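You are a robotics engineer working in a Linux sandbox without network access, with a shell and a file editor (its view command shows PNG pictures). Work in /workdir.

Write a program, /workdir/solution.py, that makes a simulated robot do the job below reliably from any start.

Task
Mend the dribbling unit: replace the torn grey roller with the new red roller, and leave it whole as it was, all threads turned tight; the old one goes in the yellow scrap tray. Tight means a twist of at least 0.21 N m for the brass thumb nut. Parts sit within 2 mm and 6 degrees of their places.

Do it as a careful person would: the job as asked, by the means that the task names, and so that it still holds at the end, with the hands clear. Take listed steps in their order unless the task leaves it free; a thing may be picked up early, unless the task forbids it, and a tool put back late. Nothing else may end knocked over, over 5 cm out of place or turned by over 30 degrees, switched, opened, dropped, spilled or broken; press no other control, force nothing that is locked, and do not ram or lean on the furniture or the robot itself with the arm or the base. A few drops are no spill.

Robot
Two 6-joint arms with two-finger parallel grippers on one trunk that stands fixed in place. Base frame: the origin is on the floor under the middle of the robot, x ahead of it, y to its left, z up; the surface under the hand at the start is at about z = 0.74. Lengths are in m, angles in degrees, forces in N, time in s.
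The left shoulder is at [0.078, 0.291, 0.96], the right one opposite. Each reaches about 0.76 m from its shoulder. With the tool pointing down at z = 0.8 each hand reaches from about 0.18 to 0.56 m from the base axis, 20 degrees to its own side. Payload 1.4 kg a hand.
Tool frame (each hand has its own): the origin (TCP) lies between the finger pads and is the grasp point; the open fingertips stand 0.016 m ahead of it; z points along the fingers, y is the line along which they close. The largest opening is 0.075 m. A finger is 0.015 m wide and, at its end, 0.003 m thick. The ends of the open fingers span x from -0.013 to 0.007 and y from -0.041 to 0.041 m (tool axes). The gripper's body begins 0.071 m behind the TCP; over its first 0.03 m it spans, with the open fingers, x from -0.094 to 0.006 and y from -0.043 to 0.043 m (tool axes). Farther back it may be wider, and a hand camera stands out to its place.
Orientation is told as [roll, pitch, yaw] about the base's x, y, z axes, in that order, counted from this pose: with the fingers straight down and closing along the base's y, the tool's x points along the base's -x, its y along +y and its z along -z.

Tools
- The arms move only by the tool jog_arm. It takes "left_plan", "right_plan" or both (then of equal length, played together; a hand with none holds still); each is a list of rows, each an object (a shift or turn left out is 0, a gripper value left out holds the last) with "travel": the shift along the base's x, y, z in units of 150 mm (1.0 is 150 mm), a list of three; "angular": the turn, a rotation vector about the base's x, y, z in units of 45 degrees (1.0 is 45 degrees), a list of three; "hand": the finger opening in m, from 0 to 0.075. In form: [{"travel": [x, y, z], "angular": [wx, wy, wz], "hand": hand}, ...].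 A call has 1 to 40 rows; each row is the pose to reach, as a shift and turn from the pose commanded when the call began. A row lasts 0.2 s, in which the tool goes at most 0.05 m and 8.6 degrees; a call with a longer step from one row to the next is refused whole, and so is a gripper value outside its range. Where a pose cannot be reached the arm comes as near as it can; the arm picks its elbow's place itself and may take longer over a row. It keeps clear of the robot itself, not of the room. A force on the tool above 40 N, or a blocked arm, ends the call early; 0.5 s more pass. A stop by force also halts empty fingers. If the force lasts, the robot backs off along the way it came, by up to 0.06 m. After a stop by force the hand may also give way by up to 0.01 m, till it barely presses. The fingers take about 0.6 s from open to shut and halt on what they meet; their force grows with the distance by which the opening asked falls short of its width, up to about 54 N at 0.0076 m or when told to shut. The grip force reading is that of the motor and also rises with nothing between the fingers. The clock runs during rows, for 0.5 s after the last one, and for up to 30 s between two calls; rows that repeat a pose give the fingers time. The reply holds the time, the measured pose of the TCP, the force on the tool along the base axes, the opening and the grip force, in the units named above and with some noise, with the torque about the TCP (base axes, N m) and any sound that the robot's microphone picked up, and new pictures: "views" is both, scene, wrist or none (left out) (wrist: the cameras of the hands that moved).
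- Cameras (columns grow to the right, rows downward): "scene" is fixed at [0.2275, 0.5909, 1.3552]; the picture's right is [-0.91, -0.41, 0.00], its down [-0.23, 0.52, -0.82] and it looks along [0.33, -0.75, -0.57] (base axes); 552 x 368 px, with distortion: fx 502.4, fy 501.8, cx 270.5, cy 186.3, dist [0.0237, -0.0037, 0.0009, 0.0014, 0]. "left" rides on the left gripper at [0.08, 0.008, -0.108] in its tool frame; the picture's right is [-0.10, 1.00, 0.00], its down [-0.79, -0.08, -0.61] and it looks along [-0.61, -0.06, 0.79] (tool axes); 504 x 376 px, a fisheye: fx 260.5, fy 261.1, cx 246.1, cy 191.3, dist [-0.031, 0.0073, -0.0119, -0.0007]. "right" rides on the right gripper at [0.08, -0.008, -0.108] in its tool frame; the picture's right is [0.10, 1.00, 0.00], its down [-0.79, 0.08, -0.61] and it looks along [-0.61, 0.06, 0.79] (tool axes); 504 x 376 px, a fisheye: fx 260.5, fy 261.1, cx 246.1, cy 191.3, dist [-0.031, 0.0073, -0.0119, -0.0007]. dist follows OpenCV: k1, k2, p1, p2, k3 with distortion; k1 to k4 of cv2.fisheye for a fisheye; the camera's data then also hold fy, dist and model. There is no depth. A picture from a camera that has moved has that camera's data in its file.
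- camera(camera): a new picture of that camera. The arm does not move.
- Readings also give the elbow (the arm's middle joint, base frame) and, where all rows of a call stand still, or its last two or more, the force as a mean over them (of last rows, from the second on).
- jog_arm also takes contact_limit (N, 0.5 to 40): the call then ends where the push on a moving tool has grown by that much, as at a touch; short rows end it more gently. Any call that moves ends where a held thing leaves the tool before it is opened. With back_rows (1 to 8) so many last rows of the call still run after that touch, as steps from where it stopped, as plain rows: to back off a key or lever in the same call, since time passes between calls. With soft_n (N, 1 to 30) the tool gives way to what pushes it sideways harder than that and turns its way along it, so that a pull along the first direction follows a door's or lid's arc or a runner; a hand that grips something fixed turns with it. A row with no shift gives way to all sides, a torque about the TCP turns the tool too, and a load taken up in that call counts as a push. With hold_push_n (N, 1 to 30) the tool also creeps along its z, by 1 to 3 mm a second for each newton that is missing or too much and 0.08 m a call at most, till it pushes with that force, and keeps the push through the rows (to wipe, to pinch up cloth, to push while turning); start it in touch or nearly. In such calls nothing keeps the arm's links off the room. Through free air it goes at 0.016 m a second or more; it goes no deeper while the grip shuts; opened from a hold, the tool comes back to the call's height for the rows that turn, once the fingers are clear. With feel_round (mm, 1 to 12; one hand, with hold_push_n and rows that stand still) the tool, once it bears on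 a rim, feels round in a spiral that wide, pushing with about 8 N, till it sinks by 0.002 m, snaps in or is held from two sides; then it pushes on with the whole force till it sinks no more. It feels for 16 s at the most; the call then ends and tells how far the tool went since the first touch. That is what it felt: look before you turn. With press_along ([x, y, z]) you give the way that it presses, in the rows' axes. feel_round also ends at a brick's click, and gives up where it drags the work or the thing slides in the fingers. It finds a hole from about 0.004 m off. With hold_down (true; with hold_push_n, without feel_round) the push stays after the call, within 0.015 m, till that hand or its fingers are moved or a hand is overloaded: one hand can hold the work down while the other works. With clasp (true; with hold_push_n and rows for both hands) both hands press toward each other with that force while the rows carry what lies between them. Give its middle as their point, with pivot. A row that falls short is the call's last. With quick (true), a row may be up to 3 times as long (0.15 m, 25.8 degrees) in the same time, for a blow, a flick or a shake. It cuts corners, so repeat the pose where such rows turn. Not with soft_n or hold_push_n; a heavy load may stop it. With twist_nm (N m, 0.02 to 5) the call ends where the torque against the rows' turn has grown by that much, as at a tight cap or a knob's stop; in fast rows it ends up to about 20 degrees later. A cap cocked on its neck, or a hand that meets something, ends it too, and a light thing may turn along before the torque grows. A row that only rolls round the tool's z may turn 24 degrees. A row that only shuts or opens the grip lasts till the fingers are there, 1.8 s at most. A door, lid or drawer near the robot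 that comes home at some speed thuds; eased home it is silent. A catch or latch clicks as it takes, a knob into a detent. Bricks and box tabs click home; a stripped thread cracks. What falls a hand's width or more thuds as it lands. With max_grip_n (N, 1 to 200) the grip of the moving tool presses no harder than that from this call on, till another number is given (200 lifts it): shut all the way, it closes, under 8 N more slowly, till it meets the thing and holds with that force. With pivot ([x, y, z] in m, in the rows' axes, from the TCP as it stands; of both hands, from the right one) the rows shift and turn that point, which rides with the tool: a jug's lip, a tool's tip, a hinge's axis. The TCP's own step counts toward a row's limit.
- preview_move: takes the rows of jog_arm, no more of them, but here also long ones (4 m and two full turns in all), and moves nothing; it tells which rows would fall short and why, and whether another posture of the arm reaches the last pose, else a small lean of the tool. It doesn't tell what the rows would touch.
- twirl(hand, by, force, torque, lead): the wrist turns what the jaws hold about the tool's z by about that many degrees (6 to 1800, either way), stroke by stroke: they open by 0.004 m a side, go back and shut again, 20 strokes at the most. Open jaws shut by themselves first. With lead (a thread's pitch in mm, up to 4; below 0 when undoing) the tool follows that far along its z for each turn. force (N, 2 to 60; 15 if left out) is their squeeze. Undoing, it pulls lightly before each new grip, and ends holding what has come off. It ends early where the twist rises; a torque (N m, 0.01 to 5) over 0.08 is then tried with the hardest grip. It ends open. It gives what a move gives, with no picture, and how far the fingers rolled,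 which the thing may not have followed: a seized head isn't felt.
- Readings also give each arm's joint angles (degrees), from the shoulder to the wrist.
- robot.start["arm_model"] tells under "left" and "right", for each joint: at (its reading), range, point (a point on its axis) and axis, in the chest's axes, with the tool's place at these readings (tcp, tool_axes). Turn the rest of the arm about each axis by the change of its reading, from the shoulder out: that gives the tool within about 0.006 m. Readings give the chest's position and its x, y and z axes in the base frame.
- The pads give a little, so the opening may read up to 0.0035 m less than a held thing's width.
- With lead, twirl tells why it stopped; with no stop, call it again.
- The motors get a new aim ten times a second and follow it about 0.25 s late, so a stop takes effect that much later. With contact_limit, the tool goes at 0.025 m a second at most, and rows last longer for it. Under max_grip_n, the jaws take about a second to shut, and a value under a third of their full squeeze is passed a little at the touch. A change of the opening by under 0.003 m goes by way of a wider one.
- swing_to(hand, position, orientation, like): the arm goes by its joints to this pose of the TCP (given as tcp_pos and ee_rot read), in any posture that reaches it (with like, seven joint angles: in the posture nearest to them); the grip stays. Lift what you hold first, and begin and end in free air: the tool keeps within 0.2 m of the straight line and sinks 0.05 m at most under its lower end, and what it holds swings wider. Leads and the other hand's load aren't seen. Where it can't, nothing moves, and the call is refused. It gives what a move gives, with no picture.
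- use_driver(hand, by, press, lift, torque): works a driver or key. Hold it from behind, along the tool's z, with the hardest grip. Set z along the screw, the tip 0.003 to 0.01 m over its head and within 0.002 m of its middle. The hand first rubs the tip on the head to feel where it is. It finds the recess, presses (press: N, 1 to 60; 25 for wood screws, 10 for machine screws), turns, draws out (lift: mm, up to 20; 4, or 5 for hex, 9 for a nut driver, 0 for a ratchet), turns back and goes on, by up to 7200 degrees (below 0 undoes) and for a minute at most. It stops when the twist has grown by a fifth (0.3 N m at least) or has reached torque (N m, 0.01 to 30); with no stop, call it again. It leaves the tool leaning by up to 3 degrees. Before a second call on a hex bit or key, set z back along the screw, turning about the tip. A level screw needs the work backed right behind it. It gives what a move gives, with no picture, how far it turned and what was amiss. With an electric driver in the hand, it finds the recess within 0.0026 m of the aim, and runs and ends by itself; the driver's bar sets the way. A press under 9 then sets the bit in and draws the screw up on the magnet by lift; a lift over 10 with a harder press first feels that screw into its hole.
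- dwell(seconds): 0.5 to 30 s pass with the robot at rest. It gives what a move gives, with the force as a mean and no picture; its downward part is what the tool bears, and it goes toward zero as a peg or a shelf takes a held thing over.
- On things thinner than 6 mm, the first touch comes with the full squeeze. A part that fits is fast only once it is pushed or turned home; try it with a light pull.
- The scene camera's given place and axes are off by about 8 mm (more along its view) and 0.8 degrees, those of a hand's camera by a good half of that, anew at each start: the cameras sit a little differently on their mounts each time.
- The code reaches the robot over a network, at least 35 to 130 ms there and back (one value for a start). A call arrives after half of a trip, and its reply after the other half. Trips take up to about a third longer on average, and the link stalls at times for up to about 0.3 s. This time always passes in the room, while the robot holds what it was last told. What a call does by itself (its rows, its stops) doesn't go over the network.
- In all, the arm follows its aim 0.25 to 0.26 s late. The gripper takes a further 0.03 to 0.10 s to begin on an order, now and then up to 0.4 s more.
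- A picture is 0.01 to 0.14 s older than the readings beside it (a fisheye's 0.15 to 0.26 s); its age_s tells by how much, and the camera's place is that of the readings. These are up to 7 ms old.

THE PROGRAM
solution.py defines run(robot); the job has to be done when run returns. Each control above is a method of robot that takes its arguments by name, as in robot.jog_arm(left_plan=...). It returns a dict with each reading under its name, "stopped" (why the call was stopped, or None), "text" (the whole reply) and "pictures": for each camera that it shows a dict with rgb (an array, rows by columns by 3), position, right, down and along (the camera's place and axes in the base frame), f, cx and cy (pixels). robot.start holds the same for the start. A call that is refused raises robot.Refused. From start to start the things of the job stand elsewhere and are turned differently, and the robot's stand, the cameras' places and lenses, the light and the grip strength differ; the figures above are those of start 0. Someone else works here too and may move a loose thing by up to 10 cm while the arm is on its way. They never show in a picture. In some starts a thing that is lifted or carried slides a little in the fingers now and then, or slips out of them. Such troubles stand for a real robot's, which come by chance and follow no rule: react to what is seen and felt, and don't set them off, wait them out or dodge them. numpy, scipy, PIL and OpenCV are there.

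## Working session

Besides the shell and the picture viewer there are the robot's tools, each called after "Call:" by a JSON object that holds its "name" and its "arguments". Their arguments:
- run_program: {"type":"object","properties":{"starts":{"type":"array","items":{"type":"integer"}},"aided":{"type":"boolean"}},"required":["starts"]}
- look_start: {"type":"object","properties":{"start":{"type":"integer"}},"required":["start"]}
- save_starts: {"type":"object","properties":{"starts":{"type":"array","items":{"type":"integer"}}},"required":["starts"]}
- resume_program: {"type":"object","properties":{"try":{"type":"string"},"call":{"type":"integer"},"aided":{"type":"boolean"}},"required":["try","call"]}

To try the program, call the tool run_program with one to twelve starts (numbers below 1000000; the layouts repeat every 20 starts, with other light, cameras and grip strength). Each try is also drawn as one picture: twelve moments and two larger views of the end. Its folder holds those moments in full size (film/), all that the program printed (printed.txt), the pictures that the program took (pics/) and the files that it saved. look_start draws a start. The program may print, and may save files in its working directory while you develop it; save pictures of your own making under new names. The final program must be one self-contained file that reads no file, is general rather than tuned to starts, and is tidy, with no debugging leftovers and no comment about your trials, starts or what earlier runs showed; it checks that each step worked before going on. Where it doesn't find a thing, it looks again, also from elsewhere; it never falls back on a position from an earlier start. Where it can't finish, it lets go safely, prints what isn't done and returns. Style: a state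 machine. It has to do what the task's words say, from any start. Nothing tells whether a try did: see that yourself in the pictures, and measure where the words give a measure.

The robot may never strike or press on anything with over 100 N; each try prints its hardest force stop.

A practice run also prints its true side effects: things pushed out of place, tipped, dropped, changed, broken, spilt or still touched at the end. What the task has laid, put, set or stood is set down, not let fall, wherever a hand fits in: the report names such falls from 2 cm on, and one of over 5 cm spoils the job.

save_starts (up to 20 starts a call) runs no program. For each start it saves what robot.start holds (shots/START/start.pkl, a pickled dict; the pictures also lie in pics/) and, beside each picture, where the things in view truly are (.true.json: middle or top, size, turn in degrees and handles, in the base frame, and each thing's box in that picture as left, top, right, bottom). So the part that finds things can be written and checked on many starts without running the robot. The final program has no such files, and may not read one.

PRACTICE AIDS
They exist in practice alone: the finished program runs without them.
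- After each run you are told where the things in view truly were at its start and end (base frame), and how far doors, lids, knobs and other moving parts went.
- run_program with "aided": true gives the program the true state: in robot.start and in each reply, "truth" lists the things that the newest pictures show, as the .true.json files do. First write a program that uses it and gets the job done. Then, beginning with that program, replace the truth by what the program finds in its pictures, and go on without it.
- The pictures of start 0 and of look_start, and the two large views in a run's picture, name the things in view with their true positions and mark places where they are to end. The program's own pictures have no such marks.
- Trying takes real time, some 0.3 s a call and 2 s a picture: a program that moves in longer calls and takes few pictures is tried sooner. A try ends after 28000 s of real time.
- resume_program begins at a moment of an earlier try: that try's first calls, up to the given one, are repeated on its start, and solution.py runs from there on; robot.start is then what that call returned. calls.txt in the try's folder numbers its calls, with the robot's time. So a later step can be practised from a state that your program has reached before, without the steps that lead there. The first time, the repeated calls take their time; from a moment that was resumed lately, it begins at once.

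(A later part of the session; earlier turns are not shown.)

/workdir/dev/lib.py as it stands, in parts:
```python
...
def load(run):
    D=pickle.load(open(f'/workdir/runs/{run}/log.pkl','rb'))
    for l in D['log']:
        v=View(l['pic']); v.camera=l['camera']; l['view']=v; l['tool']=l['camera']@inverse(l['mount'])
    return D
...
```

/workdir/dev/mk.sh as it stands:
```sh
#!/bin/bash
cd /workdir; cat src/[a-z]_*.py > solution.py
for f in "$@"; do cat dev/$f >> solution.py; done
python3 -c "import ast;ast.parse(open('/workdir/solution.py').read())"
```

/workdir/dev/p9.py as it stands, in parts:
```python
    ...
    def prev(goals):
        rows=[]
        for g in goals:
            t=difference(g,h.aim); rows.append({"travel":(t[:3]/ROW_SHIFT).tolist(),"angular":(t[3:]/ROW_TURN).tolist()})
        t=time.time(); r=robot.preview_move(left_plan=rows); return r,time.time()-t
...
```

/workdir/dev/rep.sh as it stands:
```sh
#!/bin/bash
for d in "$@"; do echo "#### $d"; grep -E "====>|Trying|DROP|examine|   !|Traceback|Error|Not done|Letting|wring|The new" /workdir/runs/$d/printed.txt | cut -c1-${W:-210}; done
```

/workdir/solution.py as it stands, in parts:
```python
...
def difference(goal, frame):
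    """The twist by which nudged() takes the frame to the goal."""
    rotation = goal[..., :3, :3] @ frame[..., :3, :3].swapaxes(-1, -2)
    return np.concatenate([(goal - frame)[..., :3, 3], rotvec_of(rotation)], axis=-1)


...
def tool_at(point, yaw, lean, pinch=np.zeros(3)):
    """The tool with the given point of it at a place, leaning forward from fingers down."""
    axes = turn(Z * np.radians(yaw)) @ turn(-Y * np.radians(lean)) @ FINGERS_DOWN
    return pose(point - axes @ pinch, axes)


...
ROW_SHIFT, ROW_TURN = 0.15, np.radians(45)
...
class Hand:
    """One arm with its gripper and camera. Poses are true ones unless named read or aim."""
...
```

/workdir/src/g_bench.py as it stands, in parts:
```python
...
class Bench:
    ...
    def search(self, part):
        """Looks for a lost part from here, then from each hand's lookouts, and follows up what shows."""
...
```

```bash
cd /workdir; cat src/i_job.py; cat dev/trace.py dev/chaos.py
```

```text
# -------------------------------------------------------------------------------- thumb nuts

PITCH, THREAD_TURNS = 1 * MM, 6
NUT_GRASP, NUT_OPEN, NUT_SHUT = on_nut(0), 38 * MM, 18 * MM
# Twists as read, in N m; the joints' friction may account for 0.12 of them.
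FREE_TWIST, SLIP_TWIST, TIGHT_TWIST = 0.2, 0.35, 0.44


class Spanner:
    """Turns a thumb nut on its stud, stroke by stroke, with a hand that leans to reach it."""

    def __init__(self, bench, nut):
        self.bench, self.nut, self.seat = bench, nut, bench.unit @ nut.seat
        windows = [(self.window(hand), hand) for hand in bench.hands]
        (self.low, self.high), self.hand = max(windows, key=lambda pair: np.ptp(pair[0]) + 25 * (pair[1] is bench.hand))
        if self.high - self.low < 30:
            raise Trouble("no hand has room to turn the thumb nut")

    @property
    def height(self):
        return self.nut.frame[2, 3] - self.seat[2, 3]

    def grasp(self, yaw, lift=0.0):
        return shifted(self.seat @ on_nut(yaw).tool, Z * (self.height + lift))

    def window(self, hand):
        """The widest range of yaws, 120 degrees at the most, in which a hand's joints are at ease."""
        yaws = np.arange(-110, 111, 5)
        eases = hand.ease([self.grasp(yaw) for yaw in yaws])
        ranges = [(end - start, eases[start:end + 1].min(), start, end)
                  for start in range(len(yaws)) for end in range(start, min(start + 25, len(yaws)))]
        _, _, start, end = max((entry for entry in ranges if entry[1] > 16), default=(0, 0, 0, 0))
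        return yaws[start], yaws[end]

    def yaw(self):
        return yaw_of(inverse(self.seat) @ self.hand.pose)

    def arc(self, start, end, lift=0.0):
        return [self.grasp(yaw, lift) for yaw in np.linspace(start, end, int(abs(end - start) / 5) + 2)]

    def approach(self, start, end):
        """Comes over the nut and sees where the hand truly is along the strokes to come."""
        bench, hand = self.bench, self.hand
        bench.use(hand)
        bench.travel(self.grasp(end, 35 * MM), NUT_OPEN)
        bench.look(True)
        for yaw in (end, (start + end) / 2, start):
            hand.play(hand.rows(hand.chain(self.arc(self.yaw(), yaw, 14 * MM))))
            bench.look(True)

    def take_hold(self, yaw):
        """Opens the fingers, swings back above the nut and grips it again."""
        hand = self.hand
        back = hand.chain(self.arc(self.yaw(), yaw, 12 * MM))
        down = hand.chain([self.grasp(yaw)], back[-1])
        hand.play([hand.target, back[1], back[1]] + hand.rows(back[1:], pace=1.2) + back[-1:] + hand.rows(down, 0.006), NUT_OPEN)
        hand.grip(NUT_SHUT)
        if abs(hand.opening - NUT_GRASP.width + 1 * MM) > 4 * MM or gap(hand.pose, hand.goal) > 8 * MM:
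            raise Trouble("the fingers missed the thumb nut")

    def stroke(self, start, end, **options):
        """One grip and turn; tells by how many turns it moved the nut, and whether it was stopped."""
        self.take_hold(start)
        before, stopped = self.yaw(), False
        try:
            self.hand.play(self.hand.rows(self.hand.chain(self.arc(start, end))), **options)
        except Stopped:
            stopped = True
        turns = (self.yaw() - before) / 360
        self.nut.frame = shifted(self.seat, Z * np.clip(self.height + turns * PITCH, 0, NUT_KIND.thread))
        return abs(turns), stopped

    def comes_off(self):
        """Pulls lightly at the gripped nut; a free one rises with the hand."""
        hand, before = self.hand, self.hand.pose[2, 3]
        try:
            hand.rise(11 * MM)
        except Stopped:
            return False
        free = hand.pose[2, 3] - before > 6 * MM and hand.opening > NUT_GRASP.width - 5 * MM
        if free:
            self.nut.frame = shifted(self.nut.frame, Z * (hand.pose[2, 3] - before))
        else:
            hand.rise(-11 * MM)
        return free

    def unscrew(self):
        """Turns the nut till it comes off the stud, and lifts it."""
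        self.approach(self.low, self.high)
        turns, self.nut.tight = self.height / PITCH, False
        while turns < THREAD_TURNS + 0.05:
            turns += max(self.stroke(self.low, self.high)[0], 0.1)
        for _ in range(3 * THREAD_TURNS):
            self.stroke(self.low, (self.low + 2 * self.high) / 3)
            if self.comes_off():
                return self.bench.lift(self.nut, NUT_GRASP, 18 * MM)
            self.stroke(self.low, self.high)
        raise Trouble("the thumb nut does not come off")

    def screw_on(self):
        """Runs the nut down till it bears on the bridge, and tightens it."""
        self.approach(self.high, self.low)
        turns = 0.0
        while turns < 2 * THREAD_TURNS:
            moved, stopped = self.stroke(self.high, self.low, twist_nm=0.2)
            turns += max(moved, 0.1)
            if stopped and self.tighten():
                self.hand.grip(NUT_OPEN)
                self.hand.rest()
                self.hand.rise(30 * MM)
                return
        raise Trouble("the thumb nut does not get tight")

    def tighten(self):
        """Tells whether the nut got tight: the twist reached its mark, or held till the fingers slipped."""
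        peaks = []
        for start in self.high - np.array([8, 20, 33]):
            peaks.append(self.wring(start))
            if not FREE_TWIST < peaks[-1] < TIGHT_TWIST:
                return peaks[-1] >= TIGHT_TWIST
        return sorted(peaks)[1] > SLIP_TWIST

    def wring(self, start):
        """Grips the nut and turns it on in small steps; gives the highest twist that lasted over two of them."""
        hand, twists, peak = self.hand, [0.0], 0.0
        self.take_hold(start)
        slack = max(hand.torque[2], 0)
        for yaw in np.arange(start - 3, max(start - 45, self.low), -3):
            hand.play(hand.chain([self.grasp(yaw)])[1:] * 2)
            twists.append(hand.torque[2] - slack)
            peak = max(peak, min(twists[-1], twists[-2] + 0.05))
            if peak >= TIGHT_TWIST or twists[-1] < peak - 0.2 or (peak < FREE_TWIST and start - yaw > 18):
                break
        return peak


# ------------------------------------------------------------------------- the state machine

State = Enum("State", "SURVEY REMOVE_NUT REMOVE_BRIDGE SCRAP_OLD FIT_NEW FIT_BRIDGE FIT_NUT INSPECT RECOVER GIVE_UP DONE")
TASKS = {State.SURVEY: "find the unit, the new roller and the tray", State.REMOVE_NUT: "take the thumb nuts off",
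         State.REMOVE_BRIDGE: "take the bridge off", State.SCRAP_OLD: "put the torn roller in the tray",
         State.FIT_NEW: "fit the new roller", State.FIT_BRIDGE: "put the bridge back",
         State.FIT_NUT: "screw the thumb nuts on tight", State.INSPECT: "look the unit over"}
TROUBLES, VISITS, INSPECTIONS = 8, 20, 3


class Job:
    """Each state's method does one step and gives the next state; trouble leads to RECOVER."""

    def __init__(self, robot):
        self.bench, self.setbacks = Porter(robot), (Trouble, robot.Refused)
        self.state = self.task = State.SURVEY
        self.troubles, self.visits, self.surveyed = Counter(), Counter(), False

    def run(self):
        while self.state is not State.DONE:
            self.step()

    def step(self):
        if self.state in TASKS:
            self.task = self.state
            self.visits[self.task] += 1
        if self.troubles[self.task] >= TROUBLES or self.visits[self.task] > VISITS:
            self.state = State.GIVE_UP
        try:
            self.state = getattr(self, self.state.name.lower())()
        except self.setbacks as trouble:
            print(f"Trying to {TASKS[self.task]}: {trouble}")
            self.troubles[self.task] += 1
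            self.state = State.RECOVER

    def next_state(self):
        """What is to be done next, as things stand."""
        bench = self.bench
        if not self.surveyed:
            return State.SURVEY
        scrapped = bench.in_tray(bench.old.frame)
        if not (bench.new.seated and bench.bridge.seated) and not all(nut.on_table for nut in bench.nuts):
            return State.REMOVE_NUT
        if not bench.new.seated and not bench.bridge.on_table:
            return State.REMOVE_BRIDGE
        steps = ((scrapped, State.SCRAP_OLD), (bench.new.seated, State.FIT_NEW), (bench.bridge.seated, State.FIT_BRIDGE),
                 (all(nut.tight for nut in bench.nuts), State.FIT_NUT))
        return next((state for done, state in steps if not done), State.INSPECT)

    def survey(self):
        self.bench.calibrate()
        self.bench.survey()
        self.surveyed = True
        return self.next_state()

    def remove_nut(self):
        bench = self.bench
        nut = min((nut for nut in bench.nuts if not nut.on_table), key=lambda nut: nut.seated)
        if nut.seated:
            Spanner(bench, nut).unscrew()
            bench.set_down()
        else:
            bench.carry(nut, bench.parking(nut))
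        return self.next_state()

    def remove_bridge(self):
        bench = self.bench
        bench.carry(bench.bridge, bench.parking(bench.bridge))
        return self.next_state()

    def scrap_old(self):
        bench = self.bench
        beds = [upright(vec(0, y, 17), yaw + half) for y in (-17, 17) for yaw in (-35, 0, 35) for half in (0, 180)]
        bench.carry(bench.old, [bench.tray.frame @ bed for bed in beds])
        return self.next_state()

    def fit(self, part):
        self.bench.carry(part, [shifted(self.bench.unit @ part.seat, Z * part.kind.thread)])
        return self.next_state()

    def fit_new(self):
        return self.fit(self.bench.new)

    def fit_bridge(self):
        return self.fit(self.bench.bridge)

    def fit_nut(self):
        nut = min((nut for nut in self.bench.nuts if not nut.tight), key=lambda nut: (nut.on_table, not nut.seated))
        if not nut.seated:
            return self.fit(nut)
        Spanner(self.bench, nut).screw_on()
        nut.tight = True
        return self.next_state()

    def inspect(self):
        """Measures each part's place in the unit, sees the torn roller in the tray, and takes the hands away."""
        bench = self.bench
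        bench.verify_unit()
        try:
            bench.verify(bench.old, bench.look_closely(bench.old.frame[:3, 3]))
        except Trouble:
            bench.tray.lose()
            raise
        if self.next_state() is not State.INSPECT:
            return self.next_state() if self.visits[State.INSPECT] < INSPECTIONS else State.GIVE_UP
        bench.park()
        print("The new roller is in, both thumb nuts are tight and the torn roller lies in the tray.")
        return State.DONE

    def recover(self):
        """Gets clear, sets down what is held, and finds again what was lost."""
        bench = self.bench
        self.get_clear()
        if bench.held:
            bench.see_hold(bench.look())
            bench.set_down()
        if self.surveyed:
            for part in reversed(bench.parts):
                if part.lost:
                    bench.search(part)
            if self.troubles[self.task] % 3 == 0:
                bench.verify_unit()
        return self.next_state()

    def get_clear(self):
        bench, hand = self.bench, self.bench.hand
        if not bench.holds():
            if bench.held:
                bench.held.frame = hand.pose @ bench.hold
                bench.held.lose()
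                bench.held = None
            hand.grip(min(hand.opening + 12 * MM, 0.075))
        hand.rise(max(TABLE_Z + 0.115 - hand.goal[2, 3], 0))

    def give_up(self):
        """Lets go of what is held where it has something under it, takes the hands away and tells what is left."""
        bench = self.bench
        for action in (self.get_clear, lambda: bench.held and bench.set_down(), bench.let_go, bench.park):
            try:
                action()
            except self.setbacks as trouble:
                print(f"Letting go: {trouble}")
        print("Not done: " + "; ".join(task for state, task in TASKS.items() if state.value >= self.task.value))
        return State.DONE


def run(robot):
    Job(robot).run()

import pickle,time,traceback,os
np.set_printoptions(precision=2,suppress=True,linewidth=200,formatter={'float':lambda x:'%.1f'%x})
LOG=[];DEV={'calls':0}
def fmt(tw): return np.r_[tw[:3]*1000,np.degrees(tw[3:])]
def pz(T): return 'None' if T is None else '(%.0f %.0f %.1f y%.0f t%.0f)'%(*(T[:3,3]*1000),yaw_of(T),np.degrees(np.arccos(min(abs(T[2,2]),1))) if T[2,2]<-0.5 and DEV.get('tool',1) else tilt_of(T))
def say(*a): print('%4d|'%DEV['calls'],*a,flush=True)
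def truths(name):
    return ' '.join('%s y%.0f t%.0f'%((np.array(t['centre'])*1000).round().astype(int),t['yaw'],t.get('tilt',-1)) for t in DEV.get('truth') or [] if t['name']==name and 'centre' in t)
class Spy:
    def __init__(s,r): s.r=r; s.start=r.start; s.Refused=r.Refused
    def __getattr__(s,k):
        if k.startswith('__'): raise AttributeError(k)
        def f(**kw):
            DEV['calls']+=1; rep=getattr(s.r,k)(**kw)
            if rep.get('truth'): DEV['truth']=rep['truth']
            extra=[l for l in rep['text'].split('\n') if l.startswith(('stopped','left hand','right hand','sound','the mic','heard')) or 'sound' in l or 'microphone' in l]
            if extra: say('   !',k,extra)
            if k=='jog_arm': DEV.setdefault('tw',[]).append('%.0f'%(100*rep[DEV['job'].bench.hand.name+'_torque'][2]))
            if k=='camera': DEV['pic']=rep['pictures'][kw['camera']]
            return rep
        return f
_th=Spanner.take_hold
def take_hold(self,y): DEV['tw']=[]; _th(self,y)
Spanner.take_hold=take_hold
def flush():
    if LOG and 'view' in LOG[-1]: LOG[-1]['camera']=LOG[-1].pop('view').camera
_look=Hand.look
def look(self):
    flush(); view=_look(self); b=DEV['job'].bench
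    LOG.append(dict(hand=self.name,call=DEV['calls'],pic=DEV['pic'],read=self.read,angles=self.angles,opening=self.opening,mount=self.mount,truth=DEV.get('truth'),camera=view.camera,view=view,unit=b.unit,frames=[p.frame for p in b.parts],lost=[p.lost for p in b.parts],seated=[p.seated for p in b.parts],held=b.parts.index(b.held) if b.held else None,hold=b.hold))
    return view
Hand.look=look
_learn=Hand.learn
def learn(self,T):
    f=DEV.get('fit'); say('    learn',self.name[0],'%.2f n%.0f'%(f.match,f.count),fmt(difference(T,self.pose))); _learn(self,T)
Hand.learn=learn
_Fit=Fit.__init__
def fit_init(self,*a,**k): _Fit(self,*a,**k); DEV['fit']=self
Fit.__init__=fit_init
_refit=refit
def refit(view,colour,pieces,frame,*a):
    s,T=_refit(view,colour,pieces,frame,*a); say('    refit c%d %.2f m%.2f'%(colour,s,DEV['fit'].match),'(%.0f %.0f %.1f y%.0f t%.0f)'%(*(T[:3,3]*1000),yaw_of(T),tilt_of(T)),fmt(difference(T,frame))); return s,T
def wrap_method(cls,name,after=None):
    old=getattr(cls,name)
    def f(self,*a,**k):
        t0=time.time()
        try: r=old(self,*a,**k)
        except Exception as e:
            if not isinstance(e,Trouble): say(traceback.format_exc())
            raise
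        say(' ',name,after(self,r,*a) if after else '','%.0fs'%(time.time()-t0)); return r
    setattr(cls,name,f)
def hs(h): return '%s %s lag %s o%.1f F%s Tz%.2f'%(h.name[0],pz(h.pose),fmt(difference(h.pose,h.goal))[:3],h.opening*1000,h.force,h.torque[2])
wrap_method(Bench,'travel',lambda s,r,*a:hs(s.hand))
wrap_method(Bench,'examine',lambda s,r,p,x:'%s %s %s %s'%(r,x*1000,pz(p.frame),truths(p.name)))
wrap_method(Hand,'creep',lambda s,r,*a:hs(s))
wrap_method(Hand,'press',lambda s,r,*a:hs(s))
wrap_method(Hand,'rise',lambda s,r,*a:hs(s))
wrap_method(Porter,'lift',lambda s,r,p,g,h:p.name+' w%.0f s%.1f '%(g.width*1000,g.slant)+truths(p.name))
wrap_method(Porter,'choose',lambda s,r,*a:pz(r))
wrap_method(Porter,'merits',lambda s,r,*a:str(r.max(axis=(1,2),initial=-np.inf).round(0).tolist()))
wrap_method(Porter,'align',lambda s,r,p,h:str(np.array(s.miss(p))*1000)+truths(s.held.name))
wrap_method(Porter,'lower',lambda s,r,p,x:str(np.array(s.miss(p))*1000)+truths(s.held.name))
wrap_method(Porter,'release',lambda s,r,*a:' | '.join(truths(p.name) for p in s.parts[1:5]))
wrap_method(Spanner,'__init__',lambda s,r,*a:'%s %d %d'%(s.hand.name,s.low,s.high))
wrap_method(Spanner,'stroke',lambda s,r,*a:'%.0f %s h%.1f %s %s'%(r[0]*360,'STOP' if r[1] else '',s.height*1000,hs(s.hand),truths(s.nut.name)))
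wrap_method(Spanner,'comes_off',lambda s,r,*a:str(r))
wrap_method(Spanner,'wring',lambda s,r,*a:'%.2f %s %s %s'%(r,' '.join(DEV.pop('tw',[])[-17:]),hs(s.hand),truths(s.nut.name)))
def snapshot(job):
    b=job.bench
    return dict(job={k:(v.name if isinstance(v,State) else v) for k,v in vars(job).items() if k in ('state','task','surveyed')},unit=b.unit,table=vars(b.table),hand=b.hands.index(b.hand),held=b.parts.index(b.held) if b.held else None,hold=b.hold,grasp=b.grasp and vars(b.grasp),
        parts=[{k:v for k,v in vars(p).items() if k!='kind'} for p in b.parts],
        hands=[dict({k:v for k,v in vars(h).items() if k not in ('robot','nominal','linkage','reply')},zero=h.linkage.zero) for h in b.hands])
def restore(job,robot,path):
    S=pickle.load(open(path,'rb')); b=job.bench
    for k,v in S['job'].items(): setattr(job,k,State[v] if isinstance(v,str) else v)
    b.unit,b.hold,b.hand=S['unit'],S['hold'],b.hands[S['hand']]; vars(b.table).update(S['table']); b.grasp=Grasp(**S['grasp']) if S.get('grasp') else NUT_GRASP; b.held=None if S['held'] is None else b.parts[S['held']]
    for p,d in zip(b.parts,S['parts']): vars(p).update(d)
    for h,d in zip(b.hands,S['hands']):
        z=d.pop('zero'); vars(h).update(d); h.nominal=Linkage(*h.model); h.linkage=Linkage(*h.model); h.linkage.zero=z
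    r=robot.dwell(seconds=0.5)
    for h in b.hands: h.note(r)
_step=Job.step
def step(self):
    if self.surveyed: pickle.dump(snapshot(self),open('ck_%03d_%s.pkl'%(DEV['calls'],self.state.name),'wb'))
    say('==========>',self.state.name,'%.0fs'%(time.time()-DEV['t0'])); _step(self)
Job.step=step
def run(robot):
    DEV['t0']=time.time()
    if 'RESUME' in globals():
        robot.start.setdefault('pictures',{}); S0=pickle.load(open('/workdir/shots/0/start.pkl','rb'))
        spy=Spy(robot); spy.start=S0; job=DEV['job']=Job(spy); restore(job,spy,RESUME); DEV['calls']+=int(os.path.basename(RESUME).split('_')[1])
    else: job=DEV['job']=Job(Spy(robot))
    try: globals().get('main',Job.run)(job)
    finally:
        flush(); import resource; say('maxrss MB',resource.getrusage(resource.RUSAGE_SELF).ru_maxrss//1024,'cpu',time.process_time())
        pickle.dump(dict(log=LOG,table=(job.bench.table.room,job.bench.table.height),start={k:v for k,v in robot.start.items() if k!='pictures'}),open('log.pkl','wb'))

CH={'n':0,'armed':None,'done':set(),'rng':None}
CHANCE=globals().get('CHANCE',{'brass':0.2,'blue':0.5,'torn':0.5,'new':0.5}); MOST=globals().get('MOST',3)
_lift0=Porter.lift
def lift(self,part,grasp,h):
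    _lift0(self,part,grasp,h)
    if CH['rng'] is None: CH['rng']=np.random.default_rng(int(self.hand.robot.start['pictures']['scene']['rgb'].astype(int).sum())+globals().get('SALT',0))
    key=(id(part),DEV['job'].task); rng=CH['rng']; CH['armed']=None
    if key not in CH['done'] and CH['n']<MOST and rng.random()<CHANCE[part.name.split()[0]]:
        CH['armed']=rng.choice([0,rng.random(),rng.random(),1]); CH['n']+=1
    CH['done'].add(key)
Porter.lift=lift
_play0=Hand.play
def play(self,rows,opening=None,**o):
    b=DEV['job'].bench
    if CH['armed'] is not None and b.held and len(rows)>4:
        share,CH['armed']=CH['armed'],None; k=int(share*len(rows))
        if k: _play0(self,rows[:k],opening,**o)
        _play0(self,[self.target]*2,b.grasp.width+0.008); self.look()
        say('######## DROP %.2f'%share,b.held.name,pz(self.pose@b.hold),truths(b.held.name)); raise Stopped('dropped')
    return _play0(self,rows,opening,**o)
Hand.play=play
```

```bash
cd /workdir; W=190 dev/rep.sh 029_start11 029_start14
```

```text
#### 029_start11
   0| ==========> SURVEY 0s
  29| ==========> REMOVE_NUT 87s
 118| ==========> REMOVE_NUT 274s
 206| ==========> REMOVE_BRIDGE 443s
 227|    ! jog_arm ["left hand out of reach, approached as far as the arm can: row 1 (row 1: the arm would meet the robot's body; short by 0.003 m and 0.0 degrees)"]
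Trying to take the bridge off: left hand out of reach, approached as far as the arm can
 228| ==========> RECOVER 479s
 230|    ! jog_arm ["left hand out of reach, approached as far as the arm can: row 1 (row 1: the arm would meet the robot's body; short by 0.005 m and 1.0 degrees)"]
Trying to take the bridge off: left hand out of reach, approached as far as the arm can
 231| ==========> RECOVER 480s
 233|    ! jog_arm ["left hand out of reach, approached as far as the arm can: row 1 (row 1: the arm would meet the robot's body; short by 0.004 m and 0.0 degrees)"]
Trying to take the bridge off: left hand out of reach, approached as far as the arm can
 234| ==========> RECOVER 482s
 236|    ! jog_arm ["left hand out of reach, approached as far as the arm can: row 1 (row 1: the arm would meet the robot's body; short by 0.004 m and 0.0 degrees)"]
Trying to take the bridge off: left hand out of reach, approached as far as the arm can
 237| ==========> RECOVER 483s
 239|    ! jog_arm ["left hand out of reach, approached as far as the arm can: row 2 (row 2: the arm would meet the robot's body; short by 0.007 m and 0.0 degrees)"]
Trying to take the bridge off: left hand out of reach, approached as far as the arm can
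 240| ==========> RECOVER 485s
 242|    ! jog_arm ["left hand out of reach, approached as far as the arm can: row 1 (row 1: the arm would meet the robot's body; short by 0.006 m and 1.0 degrees)"]
Trying to take the bridge off: left hand out of reach, approached as far as the arm can
 243| ==========> RECOVER 486s
 245|    ! jog_arm ["left hand out of reach, approached as far as the arm can: row 1 (row 1: the arm would meet the robot's body; short by 0.005 m and 1.0 degrees)"]
Trying to take the bridge off: left hand out of reach, approached as far as the arm can
 246| ==========> RECOVER 488s
 248|    ! jog_arm ["left hand out of reach, approached as far as the arm can: row 1 (row 1: the arm would meet the robot's body; short by 0.004 m and 0.0 degrees)"]
Trying to take the bridge off: left hand out of reach, approached as far as the arm can
 249| ==========> RECOVER 489s
Not done: take the bridge off; put the torn roller in the tray; fit the new roller; put the bridge back; screw the thumb nuts on tight; look the unit over
#### 029_start14
   0| ==========> SURVEY 0s
  29| ==========> REMOVE_NUT 89s
 117| ==========> REMOVE_NUT 273s
 206| ==========> REMOVE_BRIDGE 452s
 221| ######## DROP 1.00 blue clamp bridge (320 50 772.9 y0 t0) [309  44 751] y-88 t0
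Trying to take the bridge off: dropped
 221| ==========> RECOVER 475s
 231|   examine True [316.4 47.7 740.0] (319 49 741.9 y0 t1) [309  44 751] y-88 t0 43s
 231| ==========> SCRAP_OLD 523s
 246| ######## DROP 0.00 torn grey roller (471 48 810.5 y-2 t1) [476  50 778] y-90 t28
Trying to put the torn roller in the tray: dropped
 246| ==========> RECOVER 559s
 257|   examine True [471.0 48.4 792.5] (472 49 778.0 y-2 t0) [476  50 778] y-90 t28 18s
 257| ==========> SCRAP_OLD 582s
 281| ==========> FIT_NEW 626s
 297| ######## DROP 0.47 new red roller (506 211 808.2 y-49 t0) [642 118 753] y-97 t53
Trying to fit the new roller: dropped
 297| ==========> RECOVER 653s
 307|   examine True [655.8 107.6 740.0] (643 112 751.9 y-8 t1) [642 118 753] y-97 t53 26s
 307| ==========> FIT_NEW 684s
Trying to fit the new roller: no hand can take the new red roller as it lies
 307| ==========> RECOVER 688s
 309| ==========> FIT_NEW 695s
Trying to fit the new roller: no hand can take the new red roller as it lies
 309| ==========> RECOVER 697s
 317| ==========> FIT_NEW 708s
Trying to fit the new roller: no hand can take the new red roller as it lies
 317| ==========> RECOVER 711s
 319| ==========> FIT_NEW 713s
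Trying to fit the new roller: no hand can take the new red roller as it lies
 319| ==========> RECOVER 716s
 321| ==========> FIT_NEW 718s
Trying to fit the new roller: no hand can take the new red roller as it lies
 321| ==========> RECOVER 721s
 329| ==========> FIT_NEW 731s
Trying to fit the new roller: no hand can take the new red roller as it lies
 329| ==========> RECOVER 735s
 331| ==========> FIT_NEW 737s
Trying to fit the new roller: no hand can take the new red roller as it lies
 331| ==========> RECOVER 741s
Not done: fit the new roller; put the bridge back; screw the thumb nuts on tight; look the unit over
```

```bash
cd /workdir; grep -n "" runs/029_start11/printed.txt | sed -n '/REMOVE_BRIDGE/,$p' | head -50 | cut -c1-260; cat dev/x_prev.py; cat dev/drylib.py dev/cover.py
```

```text
149: 206| ==========> REMOVE_BRIDGE 443s
150: 206|   merits [16.0, -inf] 0s
151: 206|   merits [16.0, 16.0] 1s
152: 207|   travel l (503 97 859.0 y-0 t30) lag [-0.5 -0.3 -0.3] o66.6 F[-3.4 2.3 0.1] Tz0.07 2s
153: 209|     learn l 0.55 n420 [0.2 -0.7 1.2 -0.1 -0.1 -0.0]
154: 209|     refit c4 0.64 m0.65 (509 97 786.0 y-0 t0) [0.0 -0.0 -0.0 -0.0 0.1 -0.1]
155: 210|   creep l (503 97 830.8 y-0 t30) lag [-1.3 0.1 -1.8] o66.6 F[-4.2 2.6 1.9] Tz0.05 1s
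156: 212|     learn l 0.61 n568 [-0.8 -0.9 0.4 -0.1 -0.2 -0.3]
157: 212|     refit c4 0.66 m0.72 (509 97 786.0 y-0 t0) [-0.0 -0.0 0.0 -0.0 0.0 -0.1]
158: 213|   creep l (503 98 814.4 y-0 t30) lag [-1.6 0.5 -1.6] o66.3 F[0.8 -1.2 2.8] Tz0.02 1s
159: 217|     learn l 0.56 n396 [0.3 0.6 -1.5 0.2 0.1 0.1]
160: 217|     refit c4 0.73 m0.82 (507 98 815.8 y-0 t1) [-0.1 0.1 0.1 0.0 0.2 -0.2]
161: 217|   lift blue clamp bridge w51 s0.0 [489 101 827] y-90 t1 5s
162: 217|   choose (327 97 740.0 y-0 t0) 0s
163: 218|   travel l (321 99 801.7 y0 t30) lag [-1.1 1.8 -1.4] o51.1 F[0.3 -0.5 0.4] Tz0.00 4s
164: 220|     learn l 0.54 n131 [-0.8 -0.2 0.5 -0.2 -0.0 0.0]
165: 220|     refit c4 0.75 m0.81 (325 99 774.2 y0 t0) [0.0 -0.0 0.1 0.0 -0.1 0.0]
166: 221|   creep l (322 97 778.7 y-0 t30) lag [-0.6 1.5 -0.7] o51.1 F[-0.8 0.9 -0.1] Tz0.02 2s
167: 223|     learn l 0.55 n130 [-3.1 -1.1 0.1 0.2 -0.2 0.6]
168: 223|     refit c4 0.75 m0.79 (324 96 750.7 y1 t0) [-0.0 0.0 -0.1 0.0 0.1 0.0]
169: 224|   press l (319 95 768.7 y0 t30) lag [-0.8 0.5 -10.8] o51.1 F[-1.8 2.3 9.1] Tz-0.10 2s
170: 225|   lower [4.1 1.1][312  99 751] y-90 t0 3s
171: 227|    ! jog_arm ["left hand out of reach, approached as far as the arm can: row 1 (row 1: the arm would meet the robot's body; short by 0.003 m and 0.0 degrees)"]
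172:Trying to take the bridge off: left hand out of reach, approached as far as the arm can
173: 228| ==========> RECOVER 479s
174: 230|    ! jog_arm ["left hand out of reach, approached as far as the arm can: row 1 (row 1: the arm would meet the robot's body; short by 0.005 m and 1.0 degrees)"]
175:Trying to take the bridge off: left hand out of reach, approached as far as the arm can
176: 231| ==========> RECOVER 480s
177: 233|    ! jog_arm ["left hand out of reach, approached as far as the arm can: row 1 (row 1: the arm would meet the robot's body; short by 0.004 m and 0.0 degrees)"]
178:Trying to take the bridge off: left hand out of reach, approached as far as the arm can
179: 234| ==========> RECOVER 482s
180: 236|    ! jog_arm ["left hand out of reach, approached as far as the arm can: row 1 (row 1: the arm would meet the robot's body; short by 0.004 m and 0.0 degrees)"]
181:Trying to take the bridge off: left hand out of reach, approached as far as the arm can
182: 237| ==========> RECOVER 483s
183: 239|    ! jog_arm ["left hand out of reach, approached as far as the arm can: row 2 (row 2: the arm would meet the robot's body; short by 0.007 m and 0.0 degrees)"]
184:Trying to take the bridge off: left hand out of reach, approached as far as the arm can
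185: 240| ==========> RECOVER 485s
186: 242|    ! jog_arm ["left hand out of reach, approached as far as the arm can: row 1 (row 1: the arm would meet the robot's body; short by 0.006 m and 1.0 degrees)"]
187:Trying to take the bridge off: left hand out of reach, approached as far as the arm can
188: 243| ==========> RECOVER 486s
189: 245|    ! jog_arm ["left hand out of reach, approached as far as the arm can: row 1 (row 1: the arm would meet the robot's body; short by 0.005 m and 1.0 degrees)"]
190:Trying to take the bridge off: left hand out of reach, approached as far as the arm can
191: 246| ==========> RECOVER 488s
192: 248|    ! jog_arm ["left hand out of reach, approached as far as the arm can: row 1 (row 1: the arm would meet the robot's body; short by 0.004 m and 0.0 degrees)"]
193:Trying to take the bridge off: left hand out of reach, approached as far as the arm can
194: 249| ==========> RECOVER 489s
195: 251|   rise l (319 93 856.3 y0 t31) lag [-0.1 -0.2 1.3] o74.0 F[2.9 -1.5 -0.4] Tz-0.03 1s
196: 252|   travel l (240 360 969.8 y-0 t5) lag [-0.3 -0.3 -0.2] o74.0 F[-2.5 -0.7 -1.1] Tz0.00 2s
197:Not done: take the bridge off; put the torn roller in the tray; fit the new roller; put the bridge back; screw the thumb nuts on tight; look the unit over
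198: 252| maxrss MB 220 cpu 60.032065003

def run(robot):
    for name in ('left','right'):
        h=Hand(robot,name)
        for lean in (30,10,-10,-25):
          for y in (0.3,0.15,0.0,-0.1):
            for yaw in (-60,0,60):
                xs=np.arange(0.40,0.139,-0.02); plan=[]
                for x in xs:
                    g=tool_at(np.array([x,y*h.side,0.85]),yaw*h.side,lean); t=difference(g,h.read)
                    plan.append({"travel": (t[:3] / ROW_SHIFT).tolist(), "angular": (t[3:] / ROW_TURN).tolist()})
                e=h.ease([tool_at(np.array([x,y*h.side,0.85]),yaw*h.side,lean) for x in xs])
                try: r=robot.preview_move(**{name+'_plan':plan})['text']
                except robot.Refused as ex: r=str(ex)
                print(name,lean,y,yaw,e.round().astype(int).tolist(),repr(r))
        break
from s1 import *
cv2.setNumThreads(1)
def pz(T): return '(%.0f %.0f %.0f y%.0f l%.0f)'%(*(T[:3,3]*1000),yaw_of(T),np.degrees(np.arccos(min(abs(T[2,2]),1))))
class R:
    class Refused(Exception): pass
out=[]
def play(self,rows,opening=None,**o):
    self.target=self.angles=rows[-1]; self.rowsum=getattr(self,'rowsum',0)+len(rows)
    if opening is not None: self.opening=max(opening,B.grasp.width-0.001) if B.held else opening
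Hand.play=play; Hand.rest=lambda s:None
Bench.look=lambda s,n=False:None; Bench.sight=lambda s,*a:True; Porter.see_hold=lambda s,v,n=0:None; Porter.check_gear=lambda s,v:None; Bench.verify=lambda s,p,x:None; Porter.feel_hold=lambda s:None
Porter.confirm=lambda s,v,p:p
def lower(s,place,seating):
    s.hand.move(place@inverse(s.hold)); out.append('>%s m%.0f'%(pz(s.hand.pose)+' t%.0f'%np.degrees(np.arcsin(s.hand.pose[2,1])),s.merit(s.hand,s.held,s.hand.pose@s.hold,[replace(s.grasp,tool=inverse(s.hold))])[0,0])); return True
Porter.lower=lower
_lift=Porter.lift
def lift(s,part,g,h):
    out.append(('\n   ' if part.kind.rest else '')+'%s %s %s m%.0f'%(part.name[:9],s.hand.name[0],pz(s.hand.pose)+' t%.0f'%np.degrees(np.arcsin(s.hand.pose[2,1])),s.merit(s.hand,part,part.frame,[replace(g,tool=inverse(part.frame)@s.hand.pose)])[0,0])); _lift(s,part,g,h)
Porter.lift=lift
def unscrew(s):
    s.approach(s.low,s.high); s.hand.move(s.grasp((s.low+2*s.high)/3)); out.append('[%s %d %d]'%(s.hand.name[0],s.low,s.high)); s.bench.lift(s.nut,NUT_GRASP,0.03)
Spanner.unscrew=unscrew
def screw_on(s): s.approach(s.high,s.low); s.hand.rise(0.02); out.append('[%s %d %d]'%(s.hand.name[0],s.low,s.high))
Spanner.screw_on=screw_on

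def setup(s):
    global B
    r=R(); r.start=pickle.load(open(f'/workdir/shots/{s}/start.pkl','rb'))
    L=load(runs(s))['log']; Ut,Rt,Tt,cams=pickle.load(open(f'/workdir/v/cams{s}.pkl','rb'))
    job=Job(r); B=job.bench; B.unit=Ut; B.new.lies_at(Rt); B.tray.lies_at(pose([*Tt['centre'][:2],0.74])); job.surveyed=True
    for p in B.nuts+[B.bridge,B.old]: p.frame,p.seated,p.lost=Ut@p.seat,True,False
    for k,l in enumerate(L):
        if k<2: continue
        v=l['view']; tool=l['tool']
        if k in cams: v.camera,tool=cams[k]
        B.table.add(v,B.scene()+[(fingers(0.075),tool)])
    for h in B.hands: h.move(station(h,*PARK))
    return job,B
from drylib import *
F=pickle.load(open('/workdir/v/falls.pkl','rb'))
s=int(sys.argv[1]); job,B=setup(s)
def away(p): p.seated=False; p.lies_at(B.parking(p)[0])
for name in sys.argv[2:]:
    part={'nut':B.nuts[1],'bridge':B.bridge,'roller':B.old}[name]
    if name!='nut':
        for n in B.nuts:
            if n.seated: away(n)
    if name=='roller' and B.bridge.seated: away(B.bridge)
    part.seated=False; bad=[]; vals=[]; t0=time.time()
    for k,E in enumerate(F[name]):
        part.lies_at(B.unit@E)
        if norm(E[:2,3])>0.2: continue
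        src=turned(part,[part.frame]); v=B.merits(part,part.kind.grasps,src).max()
        if v<3: v=max(v,B.merits(part,part.kind.rescues,src).max())
        vals.append(v)
        if not np.isfinite(v): bad.append((k,*(E[:3,3]*1000).round().astype(int).tolist(),int(yaw_of(E)),int(tilt_of(E) if name!='roller' else np.degrees(np.arcsin(abs(E[2,1]))))))
    print(s,name,len(vals),'bad',len(bad),'marginal',sum(-99<v<0 for v in vals),'%.0fs'%(time.time()-t0),bad,flush=True)
    part.frame=B.unit@part.seat; part.seated=True
```

```bash
cd /workdir; ls runs | tail -40; ls runs/029_start11 | head -30; tail -30 runs/029_start11/calls.txt | cut -c1-250
```

```text
019_start7
020_start0
020_start1
020_start2
020_start3
020_start4
020_start5
020_start6
020_start7
020_start8
020_start9
021_start10
021_start11
021_start12
021_start13
021_start14
021_start15
021_start16
021_start17
021_start18
021_start19
022_start2
022_start7
023_start4
023_start6
024_start4
025_start4
026_start4
027_start5
027_start7
028_start10
028_start12
028_start18
028_start19
029_start1
029_start11
029_start14
029_start15
029_start17
029_start3
calls.txt
ck_029_REMOVE_NUT.pkl
ck_118_REMOVE_NUT.pkl
ck_206_REMOVE_BRIDGE.pkl
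ck_228_RECOVER.pkl
ck_231_RECOVER.pkl
ck_234_RECOVER.pkl
ck_237_RECOVER.pkl
ck_240_RECOVER.pkl
ck_243_RECOVER.pkl
ck_246_RECOVER.pkl
ck_249_RECOVER.pkl
film
film.png
log.pkl
pics
printed.txt
solution.py
223 510.9 s camera
224 514.1 s jog_arm
225 514.8 s swing_to
226 515.8 s jog_arm
227 516.5 s jog_arm
228 517.3 s swing_to
229 518.5 s jog_arm
230 519.3 s jog_arm
231 520.0 s swing_to
232 521.0 s jog_arm
233 521.8 s jog_arm
234 522.5 s swing_to
235 523.5 s jog_arm
236 524.3 s jog_arm
237 525.0 s swing_to
238 526.0 s jog_arm
239 527.0 s jog_arm
240 527.7 s swing_to
241 528.7 s jog_arm
242 529.5 s jog_arm
243 530.2 s swing_to
244 531.2 s jog_arm
245 532.0 s jog_arm
246 532.7 s swing_to
247 533.7 s jog_arm
248 534.5 s jog_arm
249 535.2 s swing_to
250 536.2 s jog_arm
251 538.5 s jog_arm
252 542.5 s jog_arm
```

```bash
cd /workdir; cat > dev/x_prev2.py <<'E'

import re,pickle
def run(robot):
    out=[]
    h=Hand(robot,'left')
    xs=np.arange(0.42,0.139,-0.01)
    for z in (0.76,0.80,0.86,0.94):
      for lean in (45,30,15,0,-20):
        for y in (0.3,0.2,0.1,0.0,-0.1):
            for yaw in (-60,-30,0,30,60):
                plan=[]
                for x in xs:
                    g=tool_at(np.array([x,y*h.side,z]),yaw*h.side,lean); t=difference(g,h.read)
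                    plan.append({"travel": (t[:3] / ROW_SHIFT).tolist(), "angular": (t[3:] / ROW_TURN).tolist()})
                try: r=robot.preview_move(left_plan=plan)['text']
                except robot.Refused as ex: r=str(ex)
                out.append((z,lean,y,yaw,r))
    pickle.dump(out,open('prev.pkl','wb'))
    for o in out[50:53]: print(o)
E
dev/mk.sh x_prev2.py; cp solution.py /tmp/probe.py
```

```text
(no output)
```

Call:
{"name": "run_program", "arguments": {"starts": [11], "aided": true}}

```text
start 11: the program ran to its end; ended at 29 s after 500 calls; force stops 0; side effects: none; picture: runs/030_start11/film.png
truly, at the start (base frame, m): new red roller middle [0.585, 0.136, 0.753], turned -86.0 degrees; blue clamp bridge middle [0.491, 0.1, 0.797], turned -90.0 degrees; brass thumb nut middle [0.507, 0.152, 0.803], turned -90.0 degrees; brass thumb nut middle [0.507, 0.048, 0.803], turned -90.0 degrees; torn grey roller middle [0.476, 0.1, 0.778], turned -90.0 degrees; yellow scrap tray top [0.5, -0.16, 0.744], turned -90.0 degrees; sponge middle [0.24, 0.32, 0.756]; yellow scrap tray middle [0.5, -0.16, 0.757], turned -90.0 degrees; orange ball middle [0.49, 0.45, 0.765], turned -90.0 degrees
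truly, at the end (base frame, m): new red roller middle [0.585, 0.136, 0.753], turned -86.0 degrees; blue clamp bridge middle [0.491, 0.1, 0.797], turned -90.0 degrees; brass thumb nut middle [0.507, 0.152, 0.803], turned -90.0 degrees; brass thumb nut middle [0.507, 0.048, 0.803], turned -90.0 degrees; torn grey roller middle [0.476, 0.1, 0.778], turned -90.0 degrees; yellow scrap tray top [0.5, -0.16, 0.744], turned -90.0 degrees; sponge middle [0.24, 0.32, 0.756]; yellow scrap tray middle [0.5, -0.16, 0.757], turned -90.0 degrees; orange ball middle [0.49, 0.45, 0.765], turned -90.0 degrees
(0.76, 15, 0.3, -60, "left hand would fall short: row 21, 22, 23, 24, 25, 26, 27, 28, 29 (row 21: the arm would meet the robot's body; short by 0.01 m and 0.0 degrees; no clear posture reaches the last pose from here)")
(0.76, 15, 0.3, -30, "left hand would fall short: row 16, 17, 18, 19, 20, 21, 22, 23, 24, 25, 26, 27, 28, 29 (row 16: the arm would meet the robot's body; short by 0.008 m and 0.0 degrees; no clear posture reaches the last pose from here)")
(0.76, 15, 0.3, 0, "left hand would fall short: row 14, 15, 16, 17, 18, 19, 20, 21, 22, 23, 24, 25, 26, 27, 28, 29 (row 14: the arm would meet the robot's body; short by 0.005 m and 0.0 degrees; no clear posture reaches the last pose from here)")
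```

```bash
cd /workdir; cat > /tmp/an.py <<'E'
import pickle,re,numpy as np
out=pickle.load(open('/workdir/runs/030_start11/prev.pkl','rb'))
xs=np.arange(0.42,0.139,-0.01)
import collections
T=collections.OrderedDict()
for z,lean,y,yaw,r in out:
    m=re.search(r'row (\d+): ([^;]*); short by ([\d.]+)',r)
    if not m: s='  -- '
    else:
        k=int(m.group(1)); s='%3.0f%s '%(1000*(xs[k-1]+(float(m.group(3)) if 'body' in m.group(2) else 0)),'b' if 'body' in m.group(2) else '?')
    T.setdefault((z,lean),[]).append(s+('| ' if yaw==60 else ''))
for k,v in T.items(): print('%.2f %3d'%k,''.join(v))
print(collections.Counter(re.search(r'row (\d+): ([^;]*);',o[4]).group(2) for o in out if re.search(r'row (\d+): ([^;]*);',o[4])))
E
python3 /tmp/an.py
```

```text
0.76  45 244b 301b 321b 308b 258b | 246b 301b 321b 308b 258b | 246b 301b 321b 308b 320? | 246b 301b 390? 420? 420? | 380? 420? 420? 420? 420? | 
0.76  30 239b 294b 314b 303b 256b | 239b 294b 314b 303b 256b | 239b 294b 314b 303b 256b | 239b 294b 360? 420? 420? | 420? 420? 420? 420? 420? | 
0.76  15 230b 278b 295b 285b 246b | 230b 277b 295b 285b 246b | 230b 278b 295b 285b 246b | 310? 310? 310? 300? 390? | 420? 420? 420? 420? 420? | 
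0.76   0 223b 201b 206b 200b 221b | 222b 201b 193b 200b 221b | 222b 201b 171b 200b 221b | 420? 390? 250? 200b 221b | 420? 420? 420? 420? 420? | 
0.76 -20 212b 186b 159b 186b 211b | 212b 186b 159b 186b 211b | 212b 420? 159b 186b 211b | 420? 420? 420? 186b 211b | 420? 420? 420? 420? 210? | 
0.80  45 244b 302b 324b 312b 262b | 246b 302b 324b 312b 262b | 246b 302b 324b 312b 320? | 246b 302b 420? 420? 420? | 420? 420? 420? 420? 420? | 
0.80  30 239b 294b 314b 302b 256b | 239b 294b 314b 302b 256b | 239b 294b 314b 302b 256b | 239b 380? 420? 420? 420? | 420? 420? 420? 420? 420? | 
0.80  15 230b 215b 234b 216b 229b | 230b 215b 209b 214b 229b | 230b 215b 188b 214b 229b | 360? 360? 360? 420? 420? | 420? 420? 420? 420? 420? | 
0.80   0 223b 201b 218b 200b 221b | 222b 201b 171b 200b 221b | 222b 201b 171b 200b 221b | 420? 410? 390? 270? 221b | 420? 420? 420? 420? 420? | 
0.80 -20 212b 193b 180b 193b 211b | 212b 193b 174b 193b 211b | 340? 420? 174b 193b 211b | 420? 420? 420? 192b 211b | 420? 420? 420? 420? 390? | 
0.86  45 205b 233b 262b 249b 205b | 205b 240b 255b 191b 240? | 205b 206b 172b 191b 400? | 205b 191b 420? 420? 420? | 420? 420? 420? 420? 420? | 
0.86  30 204b 192b 267b 209b 205b | 204b 242b 171b 192b 205b | 204b 192b 170b 192b 240? | 360? 410? 420? 420? 420? | 420? 420? 420? 420? 420? | 
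0.86  15 204b 193b 259b 221b 204b | 204b 233b 171b 191b 204b | 204b 192b 170b 192b 204b | 400? 400? 400? 400? 420? | 420? 420? 420? 420? 420? | 
0.86   0 205b 191b 227b 204b 204b | 205b 191b 171b 191b 204b | 205b 191b 171b 191b 204b | 420? 420? 350? 340? 330? | 420? 420? 420? 420? 420? | 
0.86 -20 206b 195b 185b 195b 206b | 206b 195b 176b 195b 206b | 420? 420? 420? 195b 206b | 420? 420? 420? 420? 206b | 420? 420? 420? 420? 400? | 
0.94  45 198b 179b 290b 236b 195b | 193b 265b 149b 150? 240? | 174b   --   -- 170? 410? |   --   -- 420? 420? 420? | 420? 420? 420? 420? 420? | 
0.94  30 190b 162b 263b 160b 186b | 174b 237b   --   -- 170? |   --   --   --   -- 240? | 400? 420? 420? 420? 420? | 420? 420? 420? 420? 420? | 
0.94  15 181b 155b 221b 151b 180b | 157b 176b   --   --   -- |   --   --   --   -- 180? | 420? 420? 420? 420? 420? | 420? 420? 420? 420? 420? | 
0.94   0 172b 149b 172b 146b 173b |   --   --   --   --   -- |   --   --   --   --   -- | 420? 420? 420? 420? 350? | 420? 420? 420? 420? 420? | 
0.94 -20 165b 420? 420? 420? 165b | 420? 420? 420? 420? 146b | 420? 420? 420? 420?   -- | 420? 420? 420? 420? 140? | 420? 420? 420? 420? 420? | 
Counter({"the arm would meet the robot's body": 262, 'the arm would meet the other arm': 144, 'joint 4 at its end (1 is at the shoulder)': 54, 'joint 6 at its end (1 is at the shoulder)': 12})
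```

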